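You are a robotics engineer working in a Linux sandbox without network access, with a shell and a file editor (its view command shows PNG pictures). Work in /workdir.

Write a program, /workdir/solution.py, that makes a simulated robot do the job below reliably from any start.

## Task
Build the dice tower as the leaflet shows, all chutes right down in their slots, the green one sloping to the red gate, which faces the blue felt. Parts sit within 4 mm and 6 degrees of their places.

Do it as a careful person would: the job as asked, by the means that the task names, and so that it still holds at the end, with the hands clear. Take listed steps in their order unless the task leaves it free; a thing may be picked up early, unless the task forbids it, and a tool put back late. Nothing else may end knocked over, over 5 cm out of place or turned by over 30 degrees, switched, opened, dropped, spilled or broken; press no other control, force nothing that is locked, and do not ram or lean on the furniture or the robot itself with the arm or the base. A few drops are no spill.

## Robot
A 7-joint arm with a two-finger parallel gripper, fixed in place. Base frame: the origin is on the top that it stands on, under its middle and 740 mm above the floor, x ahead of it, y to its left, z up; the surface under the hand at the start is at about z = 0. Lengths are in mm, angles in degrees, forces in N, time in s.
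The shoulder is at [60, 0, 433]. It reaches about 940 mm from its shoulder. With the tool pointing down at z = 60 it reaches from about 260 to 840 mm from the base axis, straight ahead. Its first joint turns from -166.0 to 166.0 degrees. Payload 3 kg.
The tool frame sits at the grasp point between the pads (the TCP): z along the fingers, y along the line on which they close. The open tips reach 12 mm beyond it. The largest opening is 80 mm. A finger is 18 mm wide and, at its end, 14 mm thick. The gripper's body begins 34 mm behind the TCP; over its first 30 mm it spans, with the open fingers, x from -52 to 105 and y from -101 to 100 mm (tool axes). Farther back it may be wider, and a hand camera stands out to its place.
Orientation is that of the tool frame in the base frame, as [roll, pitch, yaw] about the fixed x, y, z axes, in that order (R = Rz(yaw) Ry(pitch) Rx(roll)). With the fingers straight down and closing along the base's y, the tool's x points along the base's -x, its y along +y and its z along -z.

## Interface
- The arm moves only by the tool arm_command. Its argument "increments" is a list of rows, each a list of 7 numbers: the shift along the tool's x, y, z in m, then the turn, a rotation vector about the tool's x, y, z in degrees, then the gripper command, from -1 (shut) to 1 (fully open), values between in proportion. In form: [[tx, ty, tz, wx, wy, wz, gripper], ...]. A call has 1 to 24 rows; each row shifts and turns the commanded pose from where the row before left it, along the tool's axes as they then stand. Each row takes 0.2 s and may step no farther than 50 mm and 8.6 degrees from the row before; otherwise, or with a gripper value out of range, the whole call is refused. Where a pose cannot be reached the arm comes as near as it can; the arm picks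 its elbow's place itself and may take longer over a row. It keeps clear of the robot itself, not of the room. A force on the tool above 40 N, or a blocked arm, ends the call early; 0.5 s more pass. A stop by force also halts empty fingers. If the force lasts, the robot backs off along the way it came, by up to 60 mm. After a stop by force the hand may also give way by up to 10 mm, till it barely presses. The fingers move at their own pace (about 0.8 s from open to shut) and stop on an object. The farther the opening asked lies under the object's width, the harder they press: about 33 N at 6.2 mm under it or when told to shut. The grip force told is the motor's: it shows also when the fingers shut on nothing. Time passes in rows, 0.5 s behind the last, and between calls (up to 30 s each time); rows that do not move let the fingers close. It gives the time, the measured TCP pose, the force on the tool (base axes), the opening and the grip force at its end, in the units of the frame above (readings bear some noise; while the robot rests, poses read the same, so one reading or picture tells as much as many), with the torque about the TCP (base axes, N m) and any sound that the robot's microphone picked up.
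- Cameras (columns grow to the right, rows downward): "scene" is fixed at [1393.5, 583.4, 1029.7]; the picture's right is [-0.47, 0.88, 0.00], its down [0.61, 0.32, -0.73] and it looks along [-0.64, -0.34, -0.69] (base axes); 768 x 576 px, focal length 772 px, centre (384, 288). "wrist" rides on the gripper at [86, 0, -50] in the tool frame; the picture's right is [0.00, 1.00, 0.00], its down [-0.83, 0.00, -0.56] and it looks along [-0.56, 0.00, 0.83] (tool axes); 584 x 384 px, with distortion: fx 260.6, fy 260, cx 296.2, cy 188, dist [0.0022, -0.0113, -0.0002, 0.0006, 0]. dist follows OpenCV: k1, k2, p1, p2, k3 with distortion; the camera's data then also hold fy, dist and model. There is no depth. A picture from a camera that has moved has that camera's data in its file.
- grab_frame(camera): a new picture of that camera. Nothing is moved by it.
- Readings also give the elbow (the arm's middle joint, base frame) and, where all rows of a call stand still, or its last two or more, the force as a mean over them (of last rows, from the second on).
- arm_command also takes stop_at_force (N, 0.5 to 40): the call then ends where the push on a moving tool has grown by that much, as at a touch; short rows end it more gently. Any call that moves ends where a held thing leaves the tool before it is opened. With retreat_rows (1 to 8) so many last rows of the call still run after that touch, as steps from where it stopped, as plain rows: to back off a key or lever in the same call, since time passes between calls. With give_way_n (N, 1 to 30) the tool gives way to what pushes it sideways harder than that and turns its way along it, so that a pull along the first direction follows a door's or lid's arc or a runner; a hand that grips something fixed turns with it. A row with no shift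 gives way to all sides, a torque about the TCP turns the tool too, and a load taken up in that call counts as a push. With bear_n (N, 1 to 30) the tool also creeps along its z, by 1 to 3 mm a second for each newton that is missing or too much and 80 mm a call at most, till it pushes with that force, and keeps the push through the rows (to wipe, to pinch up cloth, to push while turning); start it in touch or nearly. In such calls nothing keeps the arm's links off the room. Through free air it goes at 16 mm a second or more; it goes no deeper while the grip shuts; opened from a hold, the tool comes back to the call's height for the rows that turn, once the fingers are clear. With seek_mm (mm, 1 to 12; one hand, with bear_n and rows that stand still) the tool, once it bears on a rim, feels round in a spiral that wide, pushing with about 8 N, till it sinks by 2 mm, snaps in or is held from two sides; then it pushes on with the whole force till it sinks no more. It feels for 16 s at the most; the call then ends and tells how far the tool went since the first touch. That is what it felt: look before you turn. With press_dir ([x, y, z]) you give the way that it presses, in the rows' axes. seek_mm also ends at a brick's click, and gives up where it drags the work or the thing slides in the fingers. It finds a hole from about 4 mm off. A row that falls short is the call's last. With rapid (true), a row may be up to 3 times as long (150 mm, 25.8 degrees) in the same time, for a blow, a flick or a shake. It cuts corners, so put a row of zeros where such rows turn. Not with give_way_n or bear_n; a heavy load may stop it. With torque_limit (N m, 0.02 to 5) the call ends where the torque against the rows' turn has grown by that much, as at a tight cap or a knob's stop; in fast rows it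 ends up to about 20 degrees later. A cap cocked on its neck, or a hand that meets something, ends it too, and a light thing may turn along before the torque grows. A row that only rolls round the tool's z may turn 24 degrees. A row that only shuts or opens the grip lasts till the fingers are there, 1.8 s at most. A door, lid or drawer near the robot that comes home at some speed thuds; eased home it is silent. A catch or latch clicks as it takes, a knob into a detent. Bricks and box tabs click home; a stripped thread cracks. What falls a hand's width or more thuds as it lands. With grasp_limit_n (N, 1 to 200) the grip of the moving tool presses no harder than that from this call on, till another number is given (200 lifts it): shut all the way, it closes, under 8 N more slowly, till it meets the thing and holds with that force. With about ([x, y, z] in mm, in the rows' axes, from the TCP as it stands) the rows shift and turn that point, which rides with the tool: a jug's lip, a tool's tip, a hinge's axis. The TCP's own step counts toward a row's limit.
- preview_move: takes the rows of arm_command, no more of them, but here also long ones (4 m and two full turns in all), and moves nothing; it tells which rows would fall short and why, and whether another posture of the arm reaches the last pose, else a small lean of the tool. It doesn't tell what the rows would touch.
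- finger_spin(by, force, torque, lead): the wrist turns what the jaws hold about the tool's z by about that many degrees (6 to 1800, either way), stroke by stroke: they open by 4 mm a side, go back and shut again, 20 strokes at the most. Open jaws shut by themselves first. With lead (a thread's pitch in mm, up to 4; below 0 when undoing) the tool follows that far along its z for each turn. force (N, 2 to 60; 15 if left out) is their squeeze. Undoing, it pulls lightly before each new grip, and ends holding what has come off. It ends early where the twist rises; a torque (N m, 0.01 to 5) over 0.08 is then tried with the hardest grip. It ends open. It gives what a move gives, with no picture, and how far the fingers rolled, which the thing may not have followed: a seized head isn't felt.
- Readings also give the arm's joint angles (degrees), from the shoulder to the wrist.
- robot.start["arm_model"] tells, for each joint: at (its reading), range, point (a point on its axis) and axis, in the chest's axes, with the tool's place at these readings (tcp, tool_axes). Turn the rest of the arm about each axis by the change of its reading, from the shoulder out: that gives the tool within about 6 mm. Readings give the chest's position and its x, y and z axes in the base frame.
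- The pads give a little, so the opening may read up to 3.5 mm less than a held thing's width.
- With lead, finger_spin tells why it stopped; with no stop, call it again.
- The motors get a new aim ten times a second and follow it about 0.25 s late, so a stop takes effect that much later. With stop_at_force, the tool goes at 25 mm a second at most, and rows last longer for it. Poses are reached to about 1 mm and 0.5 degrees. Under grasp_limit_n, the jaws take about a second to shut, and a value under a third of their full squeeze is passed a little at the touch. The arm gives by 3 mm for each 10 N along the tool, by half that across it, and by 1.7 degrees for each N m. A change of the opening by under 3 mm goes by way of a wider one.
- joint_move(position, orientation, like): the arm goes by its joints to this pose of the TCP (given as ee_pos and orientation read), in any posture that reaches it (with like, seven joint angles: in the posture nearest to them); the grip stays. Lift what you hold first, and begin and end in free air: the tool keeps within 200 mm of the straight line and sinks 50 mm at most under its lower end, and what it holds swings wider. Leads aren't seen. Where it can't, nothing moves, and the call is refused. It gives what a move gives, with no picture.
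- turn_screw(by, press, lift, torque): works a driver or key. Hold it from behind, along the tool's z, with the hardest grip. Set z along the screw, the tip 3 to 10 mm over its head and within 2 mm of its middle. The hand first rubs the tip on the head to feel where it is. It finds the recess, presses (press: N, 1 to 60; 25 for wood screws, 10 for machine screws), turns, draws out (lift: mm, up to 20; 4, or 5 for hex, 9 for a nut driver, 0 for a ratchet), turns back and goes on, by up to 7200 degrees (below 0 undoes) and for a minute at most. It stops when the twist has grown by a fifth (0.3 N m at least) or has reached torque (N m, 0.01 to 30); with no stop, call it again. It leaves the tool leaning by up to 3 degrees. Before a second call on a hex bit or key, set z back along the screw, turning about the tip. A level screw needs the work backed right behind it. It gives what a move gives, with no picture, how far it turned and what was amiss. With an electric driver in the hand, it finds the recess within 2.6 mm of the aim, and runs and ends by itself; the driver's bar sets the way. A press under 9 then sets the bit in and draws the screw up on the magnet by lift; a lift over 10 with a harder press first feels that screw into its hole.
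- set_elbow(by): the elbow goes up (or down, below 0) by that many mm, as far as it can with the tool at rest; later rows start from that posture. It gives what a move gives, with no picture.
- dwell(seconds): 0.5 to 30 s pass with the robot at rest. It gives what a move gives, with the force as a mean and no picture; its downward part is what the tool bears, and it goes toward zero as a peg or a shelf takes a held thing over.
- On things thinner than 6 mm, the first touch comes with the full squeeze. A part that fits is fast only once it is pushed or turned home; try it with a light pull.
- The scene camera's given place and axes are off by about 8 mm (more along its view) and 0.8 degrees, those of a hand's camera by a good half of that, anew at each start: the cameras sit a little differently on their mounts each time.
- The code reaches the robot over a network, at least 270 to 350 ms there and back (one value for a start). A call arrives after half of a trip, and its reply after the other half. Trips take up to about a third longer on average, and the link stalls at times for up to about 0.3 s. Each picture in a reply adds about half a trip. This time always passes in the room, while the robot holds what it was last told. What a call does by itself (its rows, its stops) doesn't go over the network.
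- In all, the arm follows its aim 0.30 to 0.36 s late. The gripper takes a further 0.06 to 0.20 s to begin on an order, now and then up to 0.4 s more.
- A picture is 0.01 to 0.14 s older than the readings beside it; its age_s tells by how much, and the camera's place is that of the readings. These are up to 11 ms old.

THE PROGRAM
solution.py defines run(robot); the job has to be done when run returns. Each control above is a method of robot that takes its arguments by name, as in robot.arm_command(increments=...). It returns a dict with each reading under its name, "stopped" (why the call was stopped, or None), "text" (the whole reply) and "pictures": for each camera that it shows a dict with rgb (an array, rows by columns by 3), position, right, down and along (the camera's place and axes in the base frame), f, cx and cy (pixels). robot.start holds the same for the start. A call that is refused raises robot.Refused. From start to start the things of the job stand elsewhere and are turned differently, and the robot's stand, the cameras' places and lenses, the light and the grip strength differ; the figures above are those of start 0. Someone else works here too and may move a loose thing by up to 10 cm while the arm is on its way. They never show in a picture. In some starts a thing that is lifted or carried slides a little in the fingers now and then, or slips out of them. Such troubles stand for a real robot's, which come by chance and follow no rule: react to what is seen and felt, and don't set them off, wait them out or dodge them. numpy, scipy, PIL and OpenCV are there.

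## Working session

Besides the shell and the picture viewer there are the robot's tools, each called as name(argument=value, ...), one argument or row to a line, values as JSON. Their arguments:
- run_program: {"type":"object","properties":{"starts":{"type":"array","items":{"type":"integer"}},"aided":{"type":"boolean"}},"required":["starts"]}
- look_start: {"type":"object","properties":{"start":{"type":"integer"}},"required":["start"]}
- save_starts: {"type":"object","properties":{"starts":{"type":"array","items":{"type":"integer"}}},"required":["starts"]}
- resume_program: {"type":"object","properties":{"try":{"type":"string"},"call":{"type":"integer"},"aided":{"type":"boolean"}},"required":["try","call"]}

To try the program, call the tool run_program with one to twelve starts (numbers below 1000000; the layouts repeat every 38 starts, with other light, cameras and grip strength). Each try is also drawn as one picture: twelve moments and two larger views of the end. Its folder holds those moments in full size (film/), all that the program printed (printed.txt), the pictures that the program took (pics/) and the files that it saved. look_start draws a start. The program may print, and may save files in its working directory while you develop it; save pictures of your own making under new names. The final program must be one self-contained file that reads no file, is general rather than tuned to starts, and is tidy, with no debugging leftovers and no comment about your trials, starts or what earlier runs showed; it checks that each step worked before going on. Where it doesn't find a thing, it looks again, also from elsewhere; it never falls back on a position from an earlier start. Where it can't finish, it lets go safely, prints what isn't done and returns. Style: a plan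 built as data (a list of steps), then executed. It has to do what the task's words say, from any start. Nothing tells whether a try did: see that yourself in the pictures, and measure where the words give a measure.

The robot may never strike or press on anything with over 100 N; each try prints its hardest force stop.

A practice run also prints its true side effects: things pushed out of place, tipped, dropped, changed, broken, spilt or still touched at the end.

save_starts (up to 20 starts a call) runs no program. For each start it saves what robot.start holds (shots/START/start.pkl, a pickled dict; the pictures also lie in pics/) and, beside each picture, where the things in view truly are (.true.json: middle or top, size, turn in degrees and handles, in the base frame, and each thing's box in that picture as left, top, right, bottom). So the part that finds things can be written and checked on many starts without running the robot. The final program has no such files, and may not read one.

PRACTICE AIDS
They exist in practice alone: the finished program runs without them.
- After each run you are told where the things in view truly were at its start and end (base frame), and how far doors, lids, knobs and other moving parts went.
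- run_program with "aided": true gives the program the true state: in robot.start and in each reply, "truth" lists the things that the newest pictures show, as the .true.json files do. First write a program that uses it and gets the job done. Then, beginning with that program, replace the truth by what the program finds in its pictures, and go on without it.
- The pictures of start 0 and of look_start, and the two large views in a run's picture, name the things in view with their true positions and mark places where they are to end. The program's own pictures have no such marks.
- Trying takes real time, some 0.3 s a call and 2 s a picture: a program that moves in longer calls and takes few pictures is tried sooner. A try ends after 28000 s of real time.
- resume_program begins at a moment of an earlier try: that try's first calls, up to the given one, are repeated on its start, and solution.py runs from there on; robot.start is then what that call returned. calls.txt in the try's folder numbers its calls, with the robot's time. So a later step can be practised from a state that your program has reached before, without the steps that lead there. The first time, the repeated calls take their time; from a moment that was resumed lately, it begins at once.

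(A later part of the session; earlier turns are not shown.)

```bash
cd /workdir; sed -n 300,530p src/h_build.py; cat dev.py dev_tail.py ed.py rep.py show.py
```

```text
        if offsets:
            middle = apply(inv(self.tower), np.mean(offsets[:2], 0))
            if len(offsets) > 2:
                middle[0] = apply(inv(self.tower), np.mean(offsets[2:], 0))[0]
            place = self.tower @ shift(*middle[:2]) @ seat
        return place

    def carry(self, part, fitting):
        """Brings the held part to the mouth of its seat; returns the seat and the hand's error there."""
        hand = self.hand
        for _ in range(3):
            _, index, q = best_posture(self.paths(fitting, inv(part.pose)), self.boxes(self.built), hand.q, finger_balls(14))
            if q is None:
                raise Trouble(f"the place of the {part.name} is out of reach")
            self.go(q)
            seat = fitting.seats[index]
            place = self.aim_at(part, fitting, seat, self.picture())
            if place is not None:
                way = [shift(*self.tower[:3, :3] @ offset) @ place @ inv(part.pose) for offset in fitting.approach]
                self.way_out = way[1::-1]
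                if hand.feel(way[1], force=5, mm=4):
                    raise Trouble(f"the {part.name} met something on its way")
                if hand.feel(way[2], force=5, mm=2.5):
                    hand.move(shift(*4 * place[:3, 2]) @ hand.aim)
                hand.rest()
                picture = self.picture()
                place = self.aim_at(part, fitting, seat, picture)
                if place is not None:
                    return place, apply(picture.tool, part.pose[:3, 3]) - apply(hand.aim, part.pose[:3, 3])
                self.leave()
            self.locate("base")
        raise Trouble("the base does not stay in its place")

    def feel_in(self, part, fitting, place, error, ledge):
        """Slides the held part into its place; where it catches, backs off and tries again a little to the side.

        It may hang lower in the fingers than it was taken: a stop well inside the mouth counts as the seat,
        and a touch on the ledge, if there is one, tells a catch from a seat that is met very early.
        """
        hand = self.hand

        def tool(offset, height):
            return shift(*-error) @ place @ shift(*offset) @ up(height) @ inv(part.pose)

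        def height_now():
            return (inv(place) @ hand.pose @ part.pose)[2, 3]

        centre = offset = np.zeros(3)
        lowest, tries, way = np.inf, iter(()), [tool(offset, height_now() - 1.5)]
        while True:
            hand.feel(*way, tool(offset, fitting.let_go or -6), force=fitting.force)
            height = height_now()
            trace("feel", bool(hand.stopped), offset[:2], height, untwist(inv(place) @ hand.pose @ part.pose))
            if height < -4:
                raise Trouble(f"there is nothing under the {part.name}")
            if height < fitting.mouth - 3:
                return
            if ledge is not None:
                beside, ledge = ledge @ place[:3, :3], None
                hand.move(tool(offset, height + 25), tool(beside, height + 25), mm=6)
                hand.feel(tool(beside, fitting.mouth - 5), force=fitting.force, mm=2)
                sag = height_now() - fitting.mouth
                trace("ledge", sag)
                part.pose = part.pose @ up(-sag)
                if height - sag < fitting.mouth - 3:
                    way = [tool(beside, fitting.mouth + 4), tool(offset, fitting.mouth + 4)]
                    continue
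                height -= sag
                way = [tool(beside, height + 4)]
            else:
                way = [tool(offset, height + 4)]
            if height < lowest - 4:
                lowest, centre, tries = height, offset, iter(fitting.play[int(height < fitting.mouth + 12)])
            step = next(tries, None)
            if step is None:
                raise Trouble(f"the {part.name} does not go in")
            offset = centre + step
            way.append(tool(offset, height + 4))

    def release(self, part, place):
        hand = self.hand
        hand.set_jaws(hand.opening + 10)
        part.pose, part.held = place, False
        self.way_out = [shift(*75 * place[:3, 2]) @ hand.aim]

    def press(self, part, fitting, turn, along):
        """Presses on a plate's top edge, so far from its middle, with the shut fingertips; tells how high it stands."""
        hand = self.hand
        grip = part.pose @ frame(turn, part.shape.middle * 2 + along * X - fingertip(turn)) @ frame(turn.T)
        over = [grip @ up(height) @ frame(turn) for height in (22, 6, -6, 50)]
        rise = (inv(part.pose) @ over[0])[2, 3] - (inv(part.pose) @ hand.aim)[2, 3]
        hand.move(shift(*rise * part.pose[:3, 2]) @ hand.aim, over[0], mm=6)
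        self.way_out = over[3:]
        hand.set_jaws(0)
        if not hand.feel(over[1], force=fitting.force, mm=2.5):
            hand.feel(over[2], force=fitting.force)
        trace("press", along, (inv(grip) @ hand.pose)[2, 3])
        return (inv(grip) @ hand.pose)[2, 3]

    def press_home(self, part, fitting):
        """Presses a plate down till the depth of the touch shows that it is home; if it is cocked, on either end."""
        turn = (inv(part.pose) @ self.hand.aim)[:3, :3]
        height = self.press(part, fitting, turn, 0)
        if height > 3:
            for along in (14, -14, 14, 0):
                height = self.press(part, fitting, turn, along)
        if height < -4:
            self.built.remove(part.name)
            part.pose = None
            raise Trouble(f"the {part.name} is gone from its place")
        if height > 3:
            raise Trouble(f"the {part.name} is not home")
        self.leave()
        self.measure(part.name, [self.picture()], (0.5, 0.5, 1, 1, 0.5, 0.5), 0.4)

    def check_crown(self, crown):
        """Sees that the crown sits right down on the walls."""
        self.leave()
        seat = crown.pose
        seen = self.measure(crown.name, [self.picture()], (1, 1, 4, 2, 2, 1), 0.4)
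        distance, angle = gap(seat, crown.pose)
        trace("crown", seen, distance, angle)
        if not seen or distance > 4 or angle > 4:
            self.built.remove(crown.name)
            raise Trouble("the crown does not sit")

    def install(self, fitting):
        part = self.things[fitting.part]
        if part.name not in self.built:
            if not part.held:
                self.pick(part, fitting)
            place, error = self.carry(part, fitting)
            self.feel_in(part, fitting, place, error, None if fitting.ledge is None else self.tower[:3, :3] @ fitting.ledge)
            self.release(part, place)
            self.built.append(part.name)
        if part.shape is CROWN:
            self.check_crown(part)
        else:
            self.press_home(part, fitting)

    # ---- when something has gone wrong

    def put_back(self, part):
        """Returns the held part to where it was taken from."""
        hand, grip = self.hand, inv(part.pose)
        path = [self.taken_from @ up(45) @ grip, self.taken_from @ grip]
        _, _, q = best_posture([path], self.boxes(), hand.q, finger_balls(14))
        if q is None:
            raise Trouble(f"the {part.name} cannot be put back")
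        self.go(q)
        self.way_out = path[:1]
        self.feel_in(part, wall_fitting("red wall", 0)._replace(mouth=10), self.taken_from, np.zeros(3), None)
        self.release(part, self.taken_from)
        self.racked |= {part.name} & set(RACKS)
        self.leave()

    def recover(self, afresh):
        """Gets the hand into free air and notes a lost part; for a fresh start, a held one is put back."""
        self.hand.rest()
        part = self.in_hand()
        if part and self.hand.opening < 2:
            part.pose, part.held = None, False
        self.leave()
        if afresh and self.in_hand():
            self.put_back(part)

    def stand_down(self):
        """Leaves the hand empty and clear of the work."""
        hand = self.hand
        try:
            self.recover(afresh=True)
        except Trouble:
            if self.in_hand():
                hand.feel(up(-hand.aim[2, 3]) @ hand.aim, force=4, mm=3)
                hand.set_jaws(hand.opening + 20)
        hand.move(up(60) @ hand.aim)


# ------------------------------------------------------------------------------------ the plan

Step = namedtuple("Step", "title action arguments")

ATTEMPTS = 4
CHUTES = (chute_fitting("green chute", "low", 34), chute_fitting("first yellow chute", "middle", 14),
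          chute_fitting("second yellow chute", "top", 14))

PLAN = [
    Step("find the kit", Builder.survey, ()),
    Step("measure the camera's mount", Builder.calibrate_camera, ()),
    Step("set the base to hand", Builder.make_room, (CHUTES,)),
    Step("stand the first side wall", Builder.install, (wall_fitting("first side wall", 90),)),
    Step("stand the second side wall", Builder.install, (wall_fitting("second side wall", -90),)),
    Step("keep the base to hand", Builder.make_room, (CHUTES,)),
    Step("slide in the green chute", Builder.install, (CHUTES[0],)),
    Step("slide in the middle chute", Builder.install, (CHUTES[1],)),
    Step("slide in the top chute", Builder.install, (CHUTES[2],)),
    Step("stand the red gate wall", Builder.install, (wall_fitting("red wall", 0),)),
    Step("stand the blue wall", Builder.install, (wall_fitting("blue wall", 180, let_go=13),)),
    Step("put on the crown", Builder.install, (crown_fitting(),)),
]


def carry_out(builder, step):
    """Tries a step till it works, a few times at the most; tells whether it did."""
    for attempt in range(ATTEMPTS):
        try:
            if attempt:
                builder.recover(afresh=attempt == 2)
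            step.action(builder, *step.arguments)
            return True
        except Trouble as trouble:
            print(f"Trying to {step.title}: {trouble}.")
    return False


def run(robot):
    builder = Builder(robot)
    for index, step in enumerate(PLAN):
        if not carry_out(builder, step):
            carry_out(builder, Step("stand down", Builder.stand_down, ()))
            print("Not done: " + ", ".join(left.title for left in PLAN[index:]) + ".")
            return
    print("The dice tower is built.")
"""dev.py [last step] [run folder, step to resume]"""
import sys,glob,base64,pickle
src=''.join(open(f).read() for f in sorted(glob.glob('/workdir/src/[a-z]_*.py')))
open('/workdir/k.py','w').write(src+'\ndef trace(*a): pass\n')
last=int(sys.argv[1]) if len(sys.argv)>1 else 99
tail=open('/workdir/dev_tail.py').read()+f'\n_LAST={last}\n'
if len(sys.argv)>3:
    d=glob.glob(f'/workdir/runs/{sys.argv[2]}*')[0]; raw=open(f'{d}/ck{sys.argv[3]}.pkl','rb').read()
    if len(sys.argv)>4:
        import re
        ck=pickle.loads(raw); x=pickle.load(open(f'{d}/p{int(sys.argv[4]):03d}.pkl','rb'))
        ck['calls']=int(re.search(r'\[(\d+)\] pic %s '%sys.argv[4],open(d+'/trace.txt').read())[1]); ck['pics']=int(sys.argv[4]); ck['aim']=x['pose']; ck['jaws']=-1. if x['opening']<13 else x['opening']/40-1
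        for n,(pose,held) in x['things'].items():
            if held: ck['d']['taken_from']=ck['things'][n]['pose']; ck['d']['racked'].discard(n)
            ck['things'][n].update(pose=pose,held=held)
        raw=pickle.dumps(ck)
    tail+=f'_RESUME=pickle.loads(base64.b64decode({base64.b64encode(raw)!r}))\n'
    if int(d.split('/')[-1][:3])<=15 and int(sys.argv[3])>=5: tail+='_OFF=1\n'
    print('resume',d,'call',pickle.loads(raw)['calls'])
else: tail+='_RESUME=None\n'
open('/workdir/solution.py','w').write(src+tail)
compile(src+tail,'s','exec')


# ======== dev wrapper ========
import pickle, base64, os, sys, time as _time, traceback
np.set_printoptions(precision=2, suppress=True, linewidth=250)
_OFF = 0
_S = dict(calls=0, pics=0, fits=0, B=None)
def _fmt(a):
    if isinstance(a, (float, np.floating)): return f"{a:.2f}"
    if isinstance(a, (list, tuple)): return "[" + " ".join(_fmt(x) for x in a) + "]"
    return str(a)
def trace(*a):
    with open("trace.txt", "a") as f: f.write(f"[{_S['calls']}] " + " ".join(_fmt(x) for x in a) + "\n")
class _Count:
    def __init__(s, r): s._r = r; s.start = r.start; s.Refused = r.Refused
    def __getattr__(s, n):
        f = getattr(s._r, n)
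        def g(**k):
            _S['calls'] += 1
            r = f(**k)
            if r.get('stopped'): trace('STOP', n, r['stopped'][:60], r.get('ft_force'), r.get('wrist_torque')); open('stops.txt', 'a').write(r['text'] + '\n\n')
            _S['t'] = r.get('time'); _S['f'] = r.get('ft_force'); _S['tq'] = r.get('wrist_torque')
            if 'truth' in r: _S['truth'] = r['truth']
            if n == 'joint_move': trace('  hop', np.array(r['joint angles']), np.array(r['ee_pos']), r['grip_width'], r['time'])
            for key in r:
                if 'sound' in key or 'micro' in key or 'heard' in key: trace('SOUND', key, r[key])
            return r
        return g
_pic0 = Room.picture
def _pic(self, camera="wrist", data=None):
    d = data or self.hand.robot.grab_frame(camera=camera)["pictures"][camera]
    p = _pic0(self, camera, d); p.n = _S['pics'] = _S['pics'] + 1
    trace('pic', p.n, camera)
    T = _S.get('truth')
    if T is not None:
        T = T['things'] if isinstance(T, dict) else T
        for t in self.things.values():
            if t.held and T:
                est = apply(t.seen_at(p), t.shape.middle)
                b = min(T, key=lambda e: np.linalg.norm(np.array(e['centre']) - est))
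                trace('  TRUTH held', b['name'], 'err(tool)', (np.array(b['centre']) - est) @ self.hand.pose[:3, :3], 'tilt', b['tilt'], 'est', np.degrees(np.arccos(t.seen_at(p)[2, 2])), 'yaw', b['yaw'], 'est', heading(t.seen_at(p)[:3, 0]))
    pickle.dump(dict(data={k: v for k, v in d.items() if k != 'rgb'}, png=cv2.imencode('.png', np.asarray(d['rgb']))[1], camera=camera, q=self.hand.q, opening=self.hand.opening, corr=self.correction[camera].copy(), white=p.white,
                     things={n: (t.pose, t.held) for n, t in self.things.items()}, pose=self.hand.pose, truth=T), open(f"p{p.n:03d}.pkl", "wb"))
    return p
Room.picture = _pic
_fit0 = fit
def fit(pictures, thing, others, doubt, pivot=(0, 0, 0), **k):
    before = thing.pose
    r = _fit0(pictures, thing, others, doubt, pivot, **k)
    _S['fits'] += 1
    trace('  fit', _S['fits'], thing.name, 'held' if thing.held else '', 'pics', [getattr(p, 'n', 0) for p in pictures], f"q {r.quality:.2f} n {r.count}", r.moved, r.spread)
    with open("fits.pkl", "ab") as f:
        pickle.dump(dict(id=_S['fits'], name=thing.name, held=thing.held, before=before, after=thing.pose, pics=[getattr(p, 'n', 0) for p in pictures], corr=pictures[0].correction.copy(), doubt=doubt, pivot=pivot, others=[(o.name, o.pose, o.held) for o in others if o is not thing]), f)
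    return r
def _state(B):
    d = {k: v for k, v in B.__dict__.items() if k not in ('hand', 'things', 'scene_pictures')}
    return dict(d=d, things={n: {k: v for k, v in t.__dict__.items() if k != 'shape'} for n, t in B.things.items()}, aim=B.hand.aim, jaws=B.hand.jaws, calls=_S['calls'], pics=_S['pics'], fits=_S['fits'])
def _wrap(i, step):
    def action(B, *a):
        if _RESUME is not None and i < _RESUME['step'] + _OFF: return
        if _RESUME is not None and not _S.get('loaded'):
            _S['loaded'] = True
            B.__dict__.update(_RESUME['d'])
            for n, v in _RESUME['things'].items(): B.things[n].__dict__.update(v)
            B.hand.aim, B.hand.jaws = _RESUME['aim'], _RESUME['jaws']
            _S.update(calls=_RESUME['calls'], pics=_RESUME['pics'], fits=_RESUME['fits'])
        if i > _LAST: return
        if not os.path.exists(f"ck{i}.pkl"):
            B.hand.rest()
            pickle.dump(dict(_state(B), step=i), open(f"ck{i}.pkl", "wb"))
        trace('==== step', i, step.title, 't', _S.get('t'), 'cpu', _time.process_time())
        try: return step.action(B, *a)
        except Exception as e:
            trace('TROUBLE', repr(e) if isinstance(e, Trouble) else traceback.format_exc()); raise
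    return step._replace(action=action)
PLAN = [_wrap(i, s) for i, s in enumerate(PLAN)]
_run0 = run
_rec0 = Builder.recover
def _rec(self, afresh):
    trace('NOTE recover', afresh)
    try: _rec0(self, afresh)
    except Trouble as e: trace('TROUBLE in recover', repr(e)); raise
Builder.recover = _rec
def run(robot):
    _run0(_Count(robot))
def sub(f,a,b):
    import glob; f=glob.glob(f'/workdir/src/{f}_*.py')[0]
    s=open(f).read(); assert s.count(a)==1,(f,a,s.count(a)); open(f,'w').write(s.replace(a,b))
def btw(f,a,b,new):
    import glob; f=glob.glob(f'/workdir/src/{f}_*.py')[0]
    s=open(f).read(); assert s.count(a)==1,(f,a,s.count(a)); i=s.index(a); j=s.index(b,i) if b else len(s); open(f,'w').write(s[:i]+new+s[j:])
"""rep.py run-prefix: one block per start"""
import sys,glob,re,numpy as np
for d in sorted(glob.glob(f'/workdir/runs/{sys.argv[1]}*'),key=lambda d:int(re.findall(r'start(\d+)',d)[0])):
    s=int(re.findall(r'start(\d+)',d)[0]); out=[]; feels=0; t=''
    for l in open(d+'/trace.txt'):
        l=l.rstrip()
        if '====' in l:
            if feels>1: out.append(f'hops{feels}')
            feels=0; t=l.split(' t ')[1]; out.append('|'+l.split()[3])
        elif '] feel' in l: feels+=1
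        elif 'TRUTH' in l:
            e=np.array(re.findall(r'err\(tool\) \[(.*?)\]',l)[0].split(),float); tl=re.findall(r'tilt (\S+) est (\S+)',l)[0]
            if np.abs(e).max()>2.4 or abs(float(tl[0])-float(tl[1]))>1.2: out.append(f'SLIDE{l.split()[0]}{e.round(1).tolist()} tilt {tl[0]}/{tl[1]}')
        elif 'TROUBLE' in l or 'SOUND' in l or 'NOTE' in l or ('STOP' in l and 'force on the tool changed' not in l): out.append(l[:150])
        elif 'slide base' in l: out.append('shift')
        elif 'spot' in l and float(l.split()[-1])<(.7 if 'leaflet' in l else .8): out.append(l)
    if feels>1: out.append(f'hops{feels}')
    print(s,f'(L{s%38})',' '.join(out),'t',t,'::',open(d+'/printed.txt').read().strip()[:300])
"""show.py run f12 p7 ... : overlays of fits / plain pictures"""
import sys,glob,pickle
from k import *
def rundir(r): return glob.glob(f'/workdir/runs/{r}*')[0]
def getpic(d,n,corr=None):
    x=pickle.load(open(f'{d}/p{n:03d}.pkl','rb')); data=dict(x['data'],rgb=cv2.imdecode(x['png'],1))
    p=Picture(data,x['corr'] if corr is None else corr,x['q'],x['opening'],x['camera']=='wrist',x['white']); p.x=x; p.n=n; return p
def getfits(d):
    out={}
    with open(f'{d}/fits.pkl','rb') as f:
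        while True:
            try: x=pickle.load(f); out[x['id']]=x
            except EOFError: return out
def mk(name,pose,held):
    t=Thing(name,SHAPES[name],pose); t.held=held; return t
def draw(p,things=(),others=(),S=1.6,gamma=.75):
    im=cv2.resize((255*(p.rgb[:,:,::-1]/255)**gamma).astype(np.uint8),None,fx=S,fy=S,interpolation=cv2.INTER_CUBIC)
    for t in things:
        e=find_edges(p,t,list(others),np.zeros(3),3)
        if e is None: continue
        miss,w=nearest_steps(e,np.zeros(len(e.pixels)),.8)
        for u,m,ww in zip(e.pixels,miss,w):
            cv2.circle(im,tuple(np.round(((u+.5)*S-.5)*8).astype(int).tolist()),7,(0,255,0) if ww>.25 else (255,0,255),-1,cv2.LINE_AA,3)
    if p.tool is not None: im=im[::-1,::-1].copy()
    else: im=cv2.resize(im,(int(584*S),int(384*S)))
    cv2.putText(im,str(p.n),(5,25),0,.8,(0,255,255),2)
    return im
def tile(ims,name='v/a.jpg',cols=None):
    cols=cols or (1 if len(ims)==1 else 2 if len(ims)<=4 else 3)
    ims=ims+[np.zeros_like(ims[0])]*(-len(ims)%cols)
    cv2.imwrite('/workdir/'+name,np.vstack([np.hstack(ims[i:i+cols]) for i in range(0,len(ims),cols)]))
if __name__=='__main__':
    d=rundir(sys.argv[1]); ims=[]; S=1.4 if len(sys.argv)<=6 else 1.0
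    for a in sys.argv[2:]:
        if a[0]=='f':
            F=getfits(d); fs=[F[int(i)] for i in a[1:].split(',')]; f=fs[0]
            ims.append(draw(getpic(d,f['pics'][-1],f['corr']),[mk(g['name'],g['after'],g['held']) for g in fs],[mk(*o) for o in f['others'] if o[0] not in [g['name'] for g in fs]],S))
        else: ims.append(draw(getpic(d,int(a[1:])),S=S))
    tile(ims)
```

```bash
cd /workdir; tail -n 5 /tmp/bash_jobs.1000/bdf1d00fc5a4/stdout | cut -c1-250; cat /tmp/bash_jobs.1000/bdf1d00fc5a4/stderr | tail; tail -n 2 sim_a.txt; cat sim.py; cp -r src src_v4; python3 dev.py
```

```text
32 wall 117 over  -31 jr  9  26s [1.0, 1.0]	33 wall  72 over   57 jr  4  40s [0.0, [0.0, 0.0, 26.0], 1.0, 1.0]
34 wall 146 over -117 jr 11  23s [1.0, 1.0]	35 wall 172 over   88 jr  7  38s [0.68, 0.68]
36 wall  86 over   56 jr  6  35s [0.0, [20.0, -0.0, 13.0], 1.0, 1.0]	37 wall  84 over  -45 jr  9  32s [1.0, 1.0]
sim_a.txt:0
sim_b.txt:0
34 wall 146 over -117 jr 11  |(8) |2  399 z287 j 91 |2  391 z315 j 84 |2  196 z163 j 48 |3  527 z303 j 79 |1  214 z231 j 56 |2  312 z296 j 68 |3  677 z373 j 83 |2  471 z237 j 56 23s [1.0, 1.0]
36 wall  86 over   56 jr  6  |(10) |(2) |1  528 z268 j125 |3 1114 z404 j155 |3  850 z293 j147 |1  279 z190 j 52 |2  598 z299 j128 |2  503 z268 j 87 |2  545 z401 j 87 |2  384 z274 j 95 35s [0.0, [20.0, -0.0, 13.0], 1.0, 1.0]
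"""offline: the whole plan with a fake robot and perfect vision; reports the motion"""
import k
from ease import *
class Fake:
    class Refused(Exception): pass
    def __init__(s,n):
        s.start=pickle.load(open(f'shots/{n}/start.pkl','rb')); s.q=np.array(s.start['joint angles']); s.w=80; s.log=[]; s.B=None; s.n=n
        a=L[n]['a']; F=rz(a); lf=apply(inv(F),L[n]['leaflet'][:3,3]); ch=apply(inv(F),L[n]['chute tray'][:3,3])
        s.walls=[(F@shift(0,lf[1]+280+2000),np.full(3,2000.)),(F@shift(ch[0]-470-2000),np.full(3,2000.))]; s.wall=999; s.F=F; s.front=lf[1]-520; s.over=-999; s.jr=999
    def reply(s):
        p=tool_pose(s.q); s.chk(s.q[None])
        return {'ee_pos':p[:3,3],'orientation':Rotation.from_matrix(p[:3,:3]).as_euler('xyz',degrees=True),'joint angles':s.q,'grip_width':s.w,'stopped':None}
    def chk(s,q):
        upper,fore,wrist,tool,elbow=chain(q)
        for l,b in((upper,UPPER_BALLS),(elbow,ELBOW_BALLS),(fore,FORE_BALLS),(wrist,WRIST_BALLS),(tool,HAND_BALLS)): s.wall=min(s.wall,box_clearance(place_balls(l,b),b[:,3],s.walls).min())
        if any(t.held for t in s.B.things.values()): s.over=max(s.over,(s.front-apply(inv(s.F),tool[1])[:,1]).max())
        s.jr=min(s.jr,joint_room(q).min())
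    def arm_command(s,increments,**kw):
        p=tool_pose(s.q)
        for r in increments:
            p=p@twist(np.r_[np.array(r[:3])*1000,r[3:6]]); s.q=track([s.q],p,20)[0][0]; s.w=max((r[6]+1)*40,s.thick); s.chk(s.q[None])
        return s.reply()
    def joint_move(s,position,orientation,like):
        q=s.q+(np.array(like)-s.q)*np.linspace(0,1,30)[:,None]; s.chk(q); at=chain(q)[3][1]
        s.log.append((any(t.held for t in s.B.things.values()),np.linalg.norm(np.diff(at,axis=0),axis=1).sum(),at[:,2].max(),np.abs(q[-1]-q[0]).max(),q[-1])); s.q=np.array(like); return s.reply()
    def dwell(s,seconds): return s.reply()
class P: pass
class Sim(Builder):
    def picture(s,*a):
        p=P(); p.tool=s.hand.pose; p.white=0; return p
    def measure(s,*a,**kw): return True
    def locate(s,name): s.overview(apply(s.things[name].pose,s.things[name].shape.middle)); return []
    def spot_crown(s,*a): return True
    def check_hold(s,*a): pass
    def press_home(s,*a): s.leave()
    def check_crown(s,*a): s.leave()
    def feel_in(s,part,f,place,error,ledge): s.hand.move(place@up(f.let_go)@inv(part.pose))
k.fit=lambda *a,**kw: Fit(.9,1,0,0)
k.calibrate=lambda *a: [1]
notes=[]
k.trace=lambda *a: notes.append(a) if a[0] in('reach','slide base') else None
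for n in map(int,sys.argv[1:]):
    R_=Fake(n); B=setup(n,Sim,R_); R_.B=B; R_.thick=5; t0=time.time(); notes.clear()
    rng=np.random.default_rng(n)
    B.hand.hop(np.r_[heading(B.tower[:3,3]-SHOULDER),RAISED]); B.margin=25.; out=''
    for st in PLAN[1:]:
        R_.thick=11 if 'crown' in st.title else 5; R_.log.clear()
        try: st.action(B,*st.arguments)
        except Trouble as e: out+=f' !!{st.title}: {e}'; break
        c=[l for l in R_.log if l[0]]
        if c: out+=' |%d %4.0f z%3.0f j%3.0f'%(len(c),sum(l[1] for l in c),max(l[2] for l in c),sum(l[3] for l in c))
        elif R_.log: out+=' |(%d)'%len(R_.log)
    print('%2d'%n,'wall %3.0f over %4.0f jr %2.0f'%(R_.wall,R_.over,R_.jr),out,'%.0fs'%(time.time()-t0),[(a[1][[0,1,5]].round().tolist() if a[0]!='reach' else round(float(a[1]),2)) for a in notes],flush=True)
```

run_program(
  starts=[55,62,63,64,65,66,67,68,69,70,71,72],
  aided=true,
)

```text
start 55: the program ran to its end; ended at 690 s after 315 calls; force stops 0; side effects: none; picture: runs/022_start55/film.png
truly, at the start (base frame, mm): tower base middle [547.0, 115.0, 14.0], turned 83.0 degrees; long chute middle [304.0, 29.0, 42.0], turned 43.0 degrees; short chute middle [352.0, -22.0, 29.0], turned 43.0 degrees; short chute middle [400.0, -73.0, 29.0], turned 43.0 degrees; slotted side wall middle [320.0, -148.0, 95.0], turned 43.0 degrees; slotted side wall middle [272.0, -98.0, 95.0], turned -137.0 degrees; blue end wall middle [749.0, 315.0, 95.0], turned 63.0 degrees; red gate wall middle [812.0, 283.0, 95.0], turned 63.0 degrees; tower crown middle [778.0, 436.0, 23.0], turned -97.0 degrees; dice tower leaflet middle [317.0, 332.0, 133.0], turned 52.0 degrees; tower chute tray middle [315.0, -63.0, 13.0], turned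 43.0 degrees
truly, at the end (base frame, mm): tower base middle [547.0, 115.0, 14.0], turned 83.0 degrees; long chute middle [540.0, 59.0, 58.0], turned -7.0 degrees; short chute middle [542.0, 71.0, 114.0], turned -7.0 degrees; short chute middle [538.0, 50.0, 155.0], turned -7.0 degrees; slotted side wall middle [510.0, 64.0, 96.0], turned 83.0 degrees; slotted side wall middle [571.0, 57.0, 96.0], turned 83.0 degrees; blue end wall middle [537.0, 30.0, 96.0], turned -7.0 degrees; red gate wall middle [544.0, 91.0, 96.0], turned -7.0 degrees; tower crown middle [540.0, 61.0, 188.0], turned 173.0 degrees; tower chute tray middle [318.0, -66.0, 13.0], turned 43.0 degrees; dice tower leaflet middle [317.0, 332.0, 133.0], turned 52.0 degrees
The dice tower is built.

start 62: the program ran to its end; ended at 646 s after 308 calls; force stops 0; side effects: none; picture: runs/022_start62/film.png
truly, at the start (base frame, mm): tower base middle [564.0, 113.0, 14.0], turned 120.0 degrees; long chute middle [336.0, -7.0, 42.0], turned 50.0 degrees; short chute middle [390.0, -52.0, 29.0], turned 50.0 degrees; short chute middle [443.0, -97.0, 29.0], turned 50.0 degrees; slotted side wall middle [372.0, -182.0, 95.0], turned 50.0 degrees; slotted side wall middle [319.0, -136.0, 95.0], turned -130.0 degrees; blue end wall middle [726.0, 327.0, 95.0], turned 43.0 degrees; red gate wall middle [774.0, 276.0, 95.0], turned 43.0 degrees; tower crown middle [824.0, 373.0, 23.0], turned 73.0 degrees; dice tower leaflet middle [307.0, 333.0, 133.0], turned 54.0 degrees; tower wall tray middle [770.0, 361.0, 13.0], turned 43.0 degrees
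truly, at the end (base frame, mm): tower base middle [564.0, 114.0, 14.0], turned 120.0 degrees; long chute middle [592.0, 65.0, 58.0], turned -150.0 degrees; short chute middle [586.0, 75.0, 114.0], turned 30.0 degrees; short chute middle [597.0, 57.0, 155.0], turned 30.0 degrees; slotted side wall middle [565.0, 51.0, 96.0], turned 120.0 degrees; slotted side wall middle [618.0, 81.0, 96.0], turned 120.0 degrees; blue end wall middle [607.0, 39.0, 96.0], turned 30.0 degrees; red gate wall middle [576.0, 93.0, 96.0], turned 30.0 degrees; tower crown middle [591.0, 67.0, 188.0], turned -60.0 degrees; tower chute tray middle [358.0, -97.0, 13.0], turned 50.0 degrees; dice tower leaflet middle [307.0, 333.0, 133.0], turned 54.0 degrees; tower wall tray middle [770.0, 361.0, 13.0], turned 43.0 degrees
The dice tower is built.

start 63: the program ran to its end; ended at 645 s after 311 calls; force stops 0; side effects: none; picture: runs/022_start63/film.png
truly, at the start (base frame, mm): tower base middle [548.0, 292.0, 14.0], turned -91.0 degrees; long chute middle [737.0, 266.0, 42.0], turned -172.0 degrees; short chute middle [728.0, 335.0, 29.0], turned -172.0 degrees; short chute middle [718.0, 405.0, 29.0], turned -172.0 degrees; slotted side wall middle [827.0, 419.0, 95.0], turned -172.0 degrees; slotted side wall middle [837.0, 350.0, 95.0], turned 8.0 degrees; blue end wall middle [204.0, 339.0, 95.0], turned -167.0 degrees; red gate wall middle [189.0, 407.0, 95.0], turned -167.0 degrees; tower crown middle [73.0, 379.0, 23.0], turned 160.0 degrees; tower wall tray middle [150.0, 332.0, 13.0], turned -167.0 degrees
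truly, at the end (base frame, mm): tower base middle [548.0, 292.0, 14.0], turned -91.0 degrees; long chute middle [550.0, 348.0, 58.0], turned 179.0 degrees; short chute middle [550.0, 337.0, 114.0], turned 179.0 degrees; short chute middle [551.0, 358.0, 155.0], turned 179.0 degrees; slotted side wall middle [581.0, 346.0, 96.0], turned -91.0 degrees; slotted side wall middle [519.0, 348.0, 96.0], turned -91.0 degrees; blue end wall middle [550.0, 378.0, 96.0], turned 179.0 degrees; red gate wall middle [549.0, 317.0, 96.0], turned 179.0 degrees; tower crown middle [550.0, 347.0, 188.0], turned 89.0 degrees; dice tower leaflet middle [446.0, 30.0, 133.0], turned -174.0 degrees; tower chute tray middle [782.0, 347.0, 13.0], turned -172.0 degrees
The dice tower is built.

start 64: the program ran to its end; ended at 753 s after 332 calls; force stops 0; side effects: none; picture: runs/022_start64/film.png
truly, at the start (base frame, mm): tower base middle [487.0, 158.0, 14.0], turned -96.0 degrees; long chute middle [293.0, 23.0, 42.0], turned 53.0 degrees; short chute middle [349.0, -19.0, 29.0], turned 53.0 degrees; short chute middle [405.0, -61.0, 29.0], turned 53.0 degrees; slotted side wall middle [340.0, -149.0, 95.0], turned 53.0 degrees; slotted side wall middle [284.0, -107.0, 95.0], turned -127.0 degrees; blue end wall middle [714.0, 323.0, 95.0], turned 38.0 degrees; red gate wall middle [757.0, 267.0, 95.0], turned 38.0 degrees; tower crown middle [765.0, 442.0, 23.0], turned -110.0 degrees; dice tower leaflet middle [338.0, 365.0, 133.0], turned 43.0 degrees
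truly, at the end (base frame, mm): tower base middle [487.0, 155.0, 14.0], turned -95.0 degrees; long chute middle [492.0, 211.0, 58.0], turned -5.0 degrees; short chute middle [491.0, 200.0, 114.0], turned -5.0 degrees; short chute middle [492.0, 221.0, 155.0], turned 175.0 degrees; slotted side wall middle [523.0, 207.0, 96.0], turned -95.0 degrees; slotted side wall middle [461.0, 213.0, 96.0], turned -95.0 degrees; blue end wall middle [495.0, 241.0, 96.0], turned -5.0 degrees; red gate wall middle [489.0, 179.0, 96.0], turned -5.0 degrees; tower crown middle [492.0, 210.0, 188.0], turned 175.0 degrees; dice tower leaflet middle [338.0, 365.0, 133.0], turned 43.0 degrees; tower chute tray middle [320.0, -66.0, 13.0], turned 53.0 degrees; tower wall tray middle [761.0, 352.0, 13.0], turned 38.0 degrees
The dice tower is built.

start 65: the program ran to its end; ended at 678 s after 322 calls; force stops 0; side effects: none; picture: runs/022_start65/film.png
truly, at the start (base frame, mm): tower base middle [550.0, 402.0, 14.0], turned -91.0 degrees; long chute middle [776.0, 237.0, 42.0], turned -155.0 degrees; short chute middle [747.0, 300.0, 29.0], turned -155.0 degrees; short chute middle [718.0, 364.0, 29.0], turned -155.0 degrees; slotted side wall middle [818.0, 410.0, 95.0], turned -155.0 degrees; slotted side wall middle [847.0, 346.0, 95.0], turned 25.0 degrees; blue end wall middle [234.0, 342.0, 95.0], turned -161.0 degrees; red gate wall middle [211.0, 408.0, 95.0], turned -161.0 degrees; tower crown middle [87.0, 362.0, 23.0], turned -161.0 degrees; dice tower leaflet middle [440.0, 11.0, 133.0], turned 175.0 degrees
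truly, at the end (base frame, mm): tower base middle [550.0, 402.0, 14.0], turned -66.0 degrees; long chute middle [527.0, 453.0, 58.0], turned -156.0 degrees; short chute middle [531.0, 442.0, 114.0], turned -156.0 degrees; short chute middle [524.0, 462.0, 155.0], turned -156.0 degrees; slotted side wall middle [555.0, 465.0, 96.0], turned -66.0 degrees; slotted side wall middle [499.0, 440.0, 96.0], turned -66.0 degrees; blue end wall middle [514.0, 480.0, 96.0], turned -156.0 degrees; red gate wall middle [540.0, 424.0, 96.0], turned -156.0 degrees; tower crown middle [527.0, 452.0, 188.0], turned 114.0 degrees; tower chute tray middle [795.0, 326.0, 13.0], turned -155.0 degrees; tower wall tray middle [180.0, 329.0, 13.0], turned -161.0 degrees
The dice tower is built.

start 66: the program ran to its end; ended at 671 s after 317 calls; force stops 0; side effects: none; picture: runs/022_start66/film.png
truly, at the start (base frame, mm): tower base middle [148.0, 514.0, 14.0], turned -68.0 degrees; long chute middle [191.0, 275.0, 42.0], turned 91.0 degrees; short chute middle [261.0, 276.0, 29.0], turned 91.0 degrees; short chute middle [331.0, 277.0, 29.0], turned 91.0 degrees; slotted side wall middle [333.0, 167.0, 95.0], turned 91.0 degrees; slotted side wall middle [263.0, 166.0, 95.0], turned -89.0 degrees; blue end wall middle [246.0, 777.0, 95.0], turned 87.0 degrees; red gate wall middle [315.0, 773.0, 95.0], turned 87.0 degrees; tower crown middle [340.0, 503.0, 15.0], turned 31.0 degrees; dice tower leaflet middle [-88.0, 515.0, 133.0], turned 87.0 degrees; tower chute tray middle [267.0, 221.0, 13.0], turned 91.0 degrees
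truly, at the end (base frame, mm): tower base middle [148.0, 514.0, 14.0], turned -56.0 degrees; long chute middle [117.0, 560.0, 58.0], turned 35.0 degrees; short chute middle [123.0, 550.0, 114.0], turned 35.0 degrees; short chute middle [112.0, 568.0, 155.0], turned -145.0 degrees; slotted side wall middle [143.0, 577.0, 96.0], turned -56.0 degrees; slotted side wall middle [92.0, 542.0, 96.0], turned -56.0 degrees; blue end wall middle [100.0, 585.0, 96.0], turned 34.0 degrees; red gate wall middle [135.0, 534.0, 96.0], turned 34.0 degrees; tower crown middle [118.0, 559.0, 188.0], turned 34.0 degrees; dice tower leaflet middle [-88.0, 515.0, 133.0], turned 87.0 degrees; tower wall tray middle [254.0, 832.0, 13.0], turned 87.0 degrees
The dice tower is built.

start 67: the program ran to its end; ended at 671 s after 314 calls; force stops 0; side effects: none; picture: runs/022_start67/film.png
truly, at the start (base frame, mm): tower base middle [533.0, 64.0, 14.0], turned -112.0 degrees; long chute middle [308.0, -65.0, 42.0], turned 38.0 degrees; short chute middle [351.0, -120.0, 29.0], turned 38.0 degrees; short chute middle [394.0, -175.0, 29.0], turned 38.0 degrees; slotted side wall middle [307.0, -243.0, 95.0], turned 38.0 degrees; slotted side wall middle [264.0, -188.0, 95.0], turned -142.0 degrees; blue end wall middle [721.0, 291.0, 95.0], turned 36.0 degrees; red gate wall middle [762.0, 234.0, 95.0], turned 36.0 degrees; tower crown middle [773.0, 396.0, 23.0], turned 177.0 degrees; dice tower leaflet middle [325.0, 306.0, 133.0], turned 36.0 degrees
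truly, at the end (base frame, mm): tower base middle [533.0, 64.0, 14.0], turned -112.0 degrees; long chute middle [554.0, 116.0, 58.0], turned -22.0 degrees; short chute middle [549.0, 105.0, 114.0], turned -22.0 degrees; short chute middle [558.0, 125.0, 155.0], turned 158.0 degrees; slotted side wall middle [583.0, 103.0, 96.0], turned -112.0 degrees; slotted side wall middle [526.0, 126.0, 96.0], turned -112.0 degrees; blue end wall middle [566.0, 143.0, 96.0], turned -22.0 degrees; red gate wall middle [542.0, 86.0, 96.0], turned -22.0 degrees; tower crown middle [555.0, 115.0, 188.0], turned 158.0 degrees; dice tower leaflet middle [325.0, 306.0, 133.0], turned 36.0 degrees; tower wall tray middle [769.0, 319.0, 13.0], turned 36.0 degrees; tower chute tray middle [311.0, -158.0, 13.0], turned 38.0 degrees
The dice tower is built.

start 68: the program ran to its end; ended at 703 s after 323 calls; force stops 0; side effects: none; picture: runs/022_start68/film.png
truly, at the start (base frame, mm): tower base middle [464.0, 426.0, 14.0], turned 1.0 degrees; long chute middle [750.0, 241.0, 42.0], turned -174.0 degrees; short chute middle [742.0, 310.0, 29.0], turned -174.0 degrees; short chute middle [735.0, 380.0, 29.0], turned -174.0 degrees; slotted side wall middle [844.0, 392.0, 95.0], turned -174.0 degrees; slotted side wall middle [852.0, 323.0, 95.0], turned 6.0 degrees; blue end wall middle [228.0, 320.0, 95.0], turned 177.0 degrees; red gate wall middle [232.0, 390.0, 95.0], turned 177.0 degrees; tower crown middle [115.0, 352.0, 23.0], turned -171.0 degrees; tower wall tray middle [173.0, 328.0, 13.0], turned 177.0 degrees
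truly, at the end (base frame, mm): tower base middle [503.0, 408.0, 14.0], turned -12.0 degrees; long chute middle [448.0, 420.0, 58.0], turned -102.0 degrees; short chute middle [460.0, 418.0, 114.0], turned -102.0 degrees; short chute middle [438.0, 421.0, 155.0], turned -102.0 degrees; slotted side wall middle [455.0, 449.0, 96.0], turned -12.0 degrees; slotted side wall middle [443.0, 389.0, 96.0], turned -12.0 degrees; blue end wall middle [419.0, 426.0, 96.0], turned 78.0 degrees; red gate wall middle [479.0, 413.0, 96.0], turned 78.0 degrees; tower crown middle [449.0, 419.0, 188.0], turned 168.0 degrees; tower wall tray middle [173.0, 328.0, 13.0], turned 177.0 degrees; tower chute tray middle [796.0, 323.0, 13.0], turned -174.0 degrees; dice tower leaflet middle [474.0, 21.0, 133.0], turned -169.0 degrees
The dice tower is built.

start 69: the program ran to its end; ended at 648 s after 300 calls; force stops 0; side effects: none; picture: runs/022_start69/film.png
truly, at the start (base frame, mm): tower base middle [481.0, 261.0, 14.0], turned -122.0 degrees; long chute middle [694.0, 199.0, 42.0], turned -173.0 degrees; short chute middle [685.0, 269.0, 29.0], turned -173.0 degrees; short chute middle [677.0, 338.0, 29.0], turned -173.0 degrees; slotted side wall middle [786.0, 352.0, 95.0], turned -173.0 degrees; slotted side wall middle [795.0, 283.0, 95.0], turned 7.0 degrees; blue end wall middle [129.0, 268.0, 95.0], turned 169.0 degrees; red gate wall middle [143.0, 336.0, 95.0], turned 169.0 degrees; tower crown middle [21.0, 314.0, 23.0], turned -179.0 degrees
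truly, at the end (base frame, mm): tower base middle [425.0, 197.0, 14.0], turned -106.0 degrees; long chute middle [440.0, 251.0, 58.0], turned 164.0 degrees; short chute middle [437.0, 240.0, 114.0], turned 164.0 degrees; short chute middle [443.0, 260.0, 155.0], turned 164.0 degrees; slotted side wall middle [470.0, 241.0, 96.0], turned -106.0 degrees; slotted side wall middle [410.0, 259.0, 96.0], turned -106.0 degrees; blue end wall middle [129.0, 268.0, 95.0], turned 169.0 degrees; red gate wall middle [432.0, 220.0, 96.0], turned 164.0 degrees; tower crown middle [21.0, 314.0, 23.0], turned -179.0 degrees; tower wall tray middle [76.0, 283.0, 13.0], turned 169.0 degrees
Trying to set the base to hand: the base has moved.
Trying to slide in the top chute: the second yellow chute has moved.
Trying to stand the blue wall: the arm fell short.
Trying to stand the blue wall: the arm fell short.
Trying to stand the blue wall: the arm fell short.
Trying to stand the blue wall: the arm fell short.
Not done: stand the blue wall, put on the crown.

start 70: the program ran to its end; ended at 628 s after 300 calls; force stops 0; side effects: none; picture: runs/022_start70/film.png
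truly, at the start (base frame, mm): tower base middle [566.0, 137.0, 14.0], turned -52.0 degrees; long chute middle [344.0, -1.0, 42.0], turned 40.0 degrees; short chute middle [389.0, -55.0, 29.0], turned 40.0 degrees; short chute middle [434.0, -109.0, 29.0], turned 40.0 degrees; slotted side wall middle [349.0, -179.0, 95.0], turned 40.0 degrees; slotted side wall middle [304.0, -125.0, 95.0], turned -140.0 degrees; blue end wall middle [717.0, 322.0, 95.0], turned 58.0 degrees; red gate wall middle [776.0, 285.0, 95.0], turned 58.0 degrees; tower crown middle [780.0, 436.0, 23.0], turned 147.0 degrees; dice tower leaflet middle [318.0, 367.0, 133.0], turned 42.0 degrees
truly, at the end (base frame, mm): tower base middle [566.0, 137.0, 14.0], turned -52.0 degrees; long chute middle [532.0, 181.0, 58.0], turned 38.0 degrees; short chute middle [540.0, 173.0, 114.0], turned 38.0 degrees; short chute middle [526.0, 189.0, 155.0], turned -142.0 degrees; slotted side wall middle [557.0, 199.0, 96.0], turned -52.0 degrees; slotted side wall middle [508.0, 161.0, 96.0], turned -52.0 degrees; blue end wall middle [513.0, 205.0, 96.0], turned 38.0 degrees; red gate wall middle [551.0, 156.0, 96.0], turned 38.0 degrees; tower crown middle [841.0, 382.0, 23.0], turned 147.0 degrees; tower wall tray middle [751.0, 366.0, 13.0], turned 58.0 degrees
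Trying to put on the crown: the crown has moved.
Trying to put on the crown: no place to look from.
Trying to put on the crown: no place to look from.
Trying to put on the crown: no place to look from.
Not done: put on the crown.

start 71: the program ran to its end; ended at 243 s after 109 calls; force stops 0; side effects: none; picture: runs/022_start71/film.png
truly, at the start (base frame, mm): tower base middle [467.0, 178.0, 14.0], turned -149.0 degrees; long chute middle [315.0, 39.0, 42.0], turned 43.0 degrees; short chute middle [363.0, -12.0, 29.0], turned 43.0 degrees; short chute middle [410.0, -63.0, 29.0], turned 43.0 degrees; slotted side wall middle [330.0, -138.0, 95.0], turned 43.0 degrees; slotted side wall middle [282.0, -87.0, 95.0], turned -137.0 degrees; blue end wall middle [752.0, 368.0, 95.0], turned 36.0 degrees; red gate wall middle [792.0, 311.0, 95.0], turned 36.0 degrees; tower crown middle [766.0, 463.0, 23.0], turned -41.0 degrees; dice tower leaflet middle [372.0, 410.0, 133.0], turned 45.0 degrees
truly, at the end (base frame, mm): tower base middle [468.0, 178.0, 14.0], turned -124.0 degrees; short chute middle [363.0, -12.0, 29.0], turned 43.0 degrees; short chute middle [410.0, -63.0, 29.0], turned 43.0 degrees; slotted side wall middle [524.0, 207.0, 96.0], turned -124.0 degrees; slotted side wall middle [522.0, 46.0, 3.0], turned -14.0 degrees; blue end wall middle [752.0, 368.0, 95.0], turned 36.0 degrees; red gate wall middle [792.0, 311.0, 95.0], turned 36.0 degrees; tower crown middle [766.0, 463.0, 23.0], turned -41.0 degrees
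Trying to stand the second side wall: the arm was stopped (stopped in row 9: the held thing left the tool; the commanded pose is now the measured one).
Trying to stand the second side wall: cannot find the second side wall.
Trying to stand the second side wall: cannot find the second side wall.
Trying to stand the second side wall: cannot find the second side wall.
Not done: stand the second side wall, keep the base to hand, slide in the green chute, slide in the middle chute, slide in the top chute, stand the red gate wall, stand the blue wall, put on the crown.

start 72: the program ran to its end; ended at 726 s after 341 calls; force stops 0; side effects: none; picture: runs/022_start72/film.png
truly, at the start (base frame, mm): tower base middle [466.0, 388.0, 14.0], turned 147.0 degrees; long chute middle [756.0, 232.0, 42.0], turned -164.0 degrees; short chute middle [738.0, 299.0, 29.0], turned -164.0 degrees; short chute middle [719.0, 367.0, 29.0], turned -164.0 degrees; slotted side wall middle [825.0, 397.0, 95.0], turned -164.0 degrees; slotted side wall middle [844.0, 329.0, 95.0], turned 16.0 degrees; blue end wall middle [227.0, 339.0, 95.0], turned -170.0 degrees; red gate wall middle [215.0, 408.0, 95.0], turned -170.0 degrees; tower crown middle [109.0, 344.0, 23.0], turned -158.0 degrees; tower wall tray middle [172.0, 335.0, 13.0], turned -170.0 degrees
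truly, at the end (base frame, mm): tower base middle [466.0, 388.0, 14.0], turned 147.0 degrees; long chute middle [513.0, 358.0, 58.0], turned -123.0 degrees; short chute middle [503.0, 364.0, 114.0], turned -123.0 degrees; short chute middle [521.0, 353.0, 155.0], turned -123.0 degrees; slotted side wall middle [495.0, 332.0, 96.0], turned 147.0 degrees; slotted side wall middle [529.0, 384.0, 96.0], turned 147.0 degrees; blue end wall middle [538.0, 341.0, 96.0], turned -123.0 degrees; red gate wall middle [486.0, 375.0, 96.0], turned -123.0 degrees; tower crown middle [110.0, 344.0, 23.0], turned -158.0 degrees; tower wall tray middle [172.0, 335.0, 13.0], turned -170.0 degrees
Trying to put on the crown: there is nothing under the crown.
Trying to put on the crown: there is nothing under the crown.
Trying to put on the crown: there is nothing under the crown.
Trying to put on the crown: there is nothing under the crown.
Not done: put on the crown.
```

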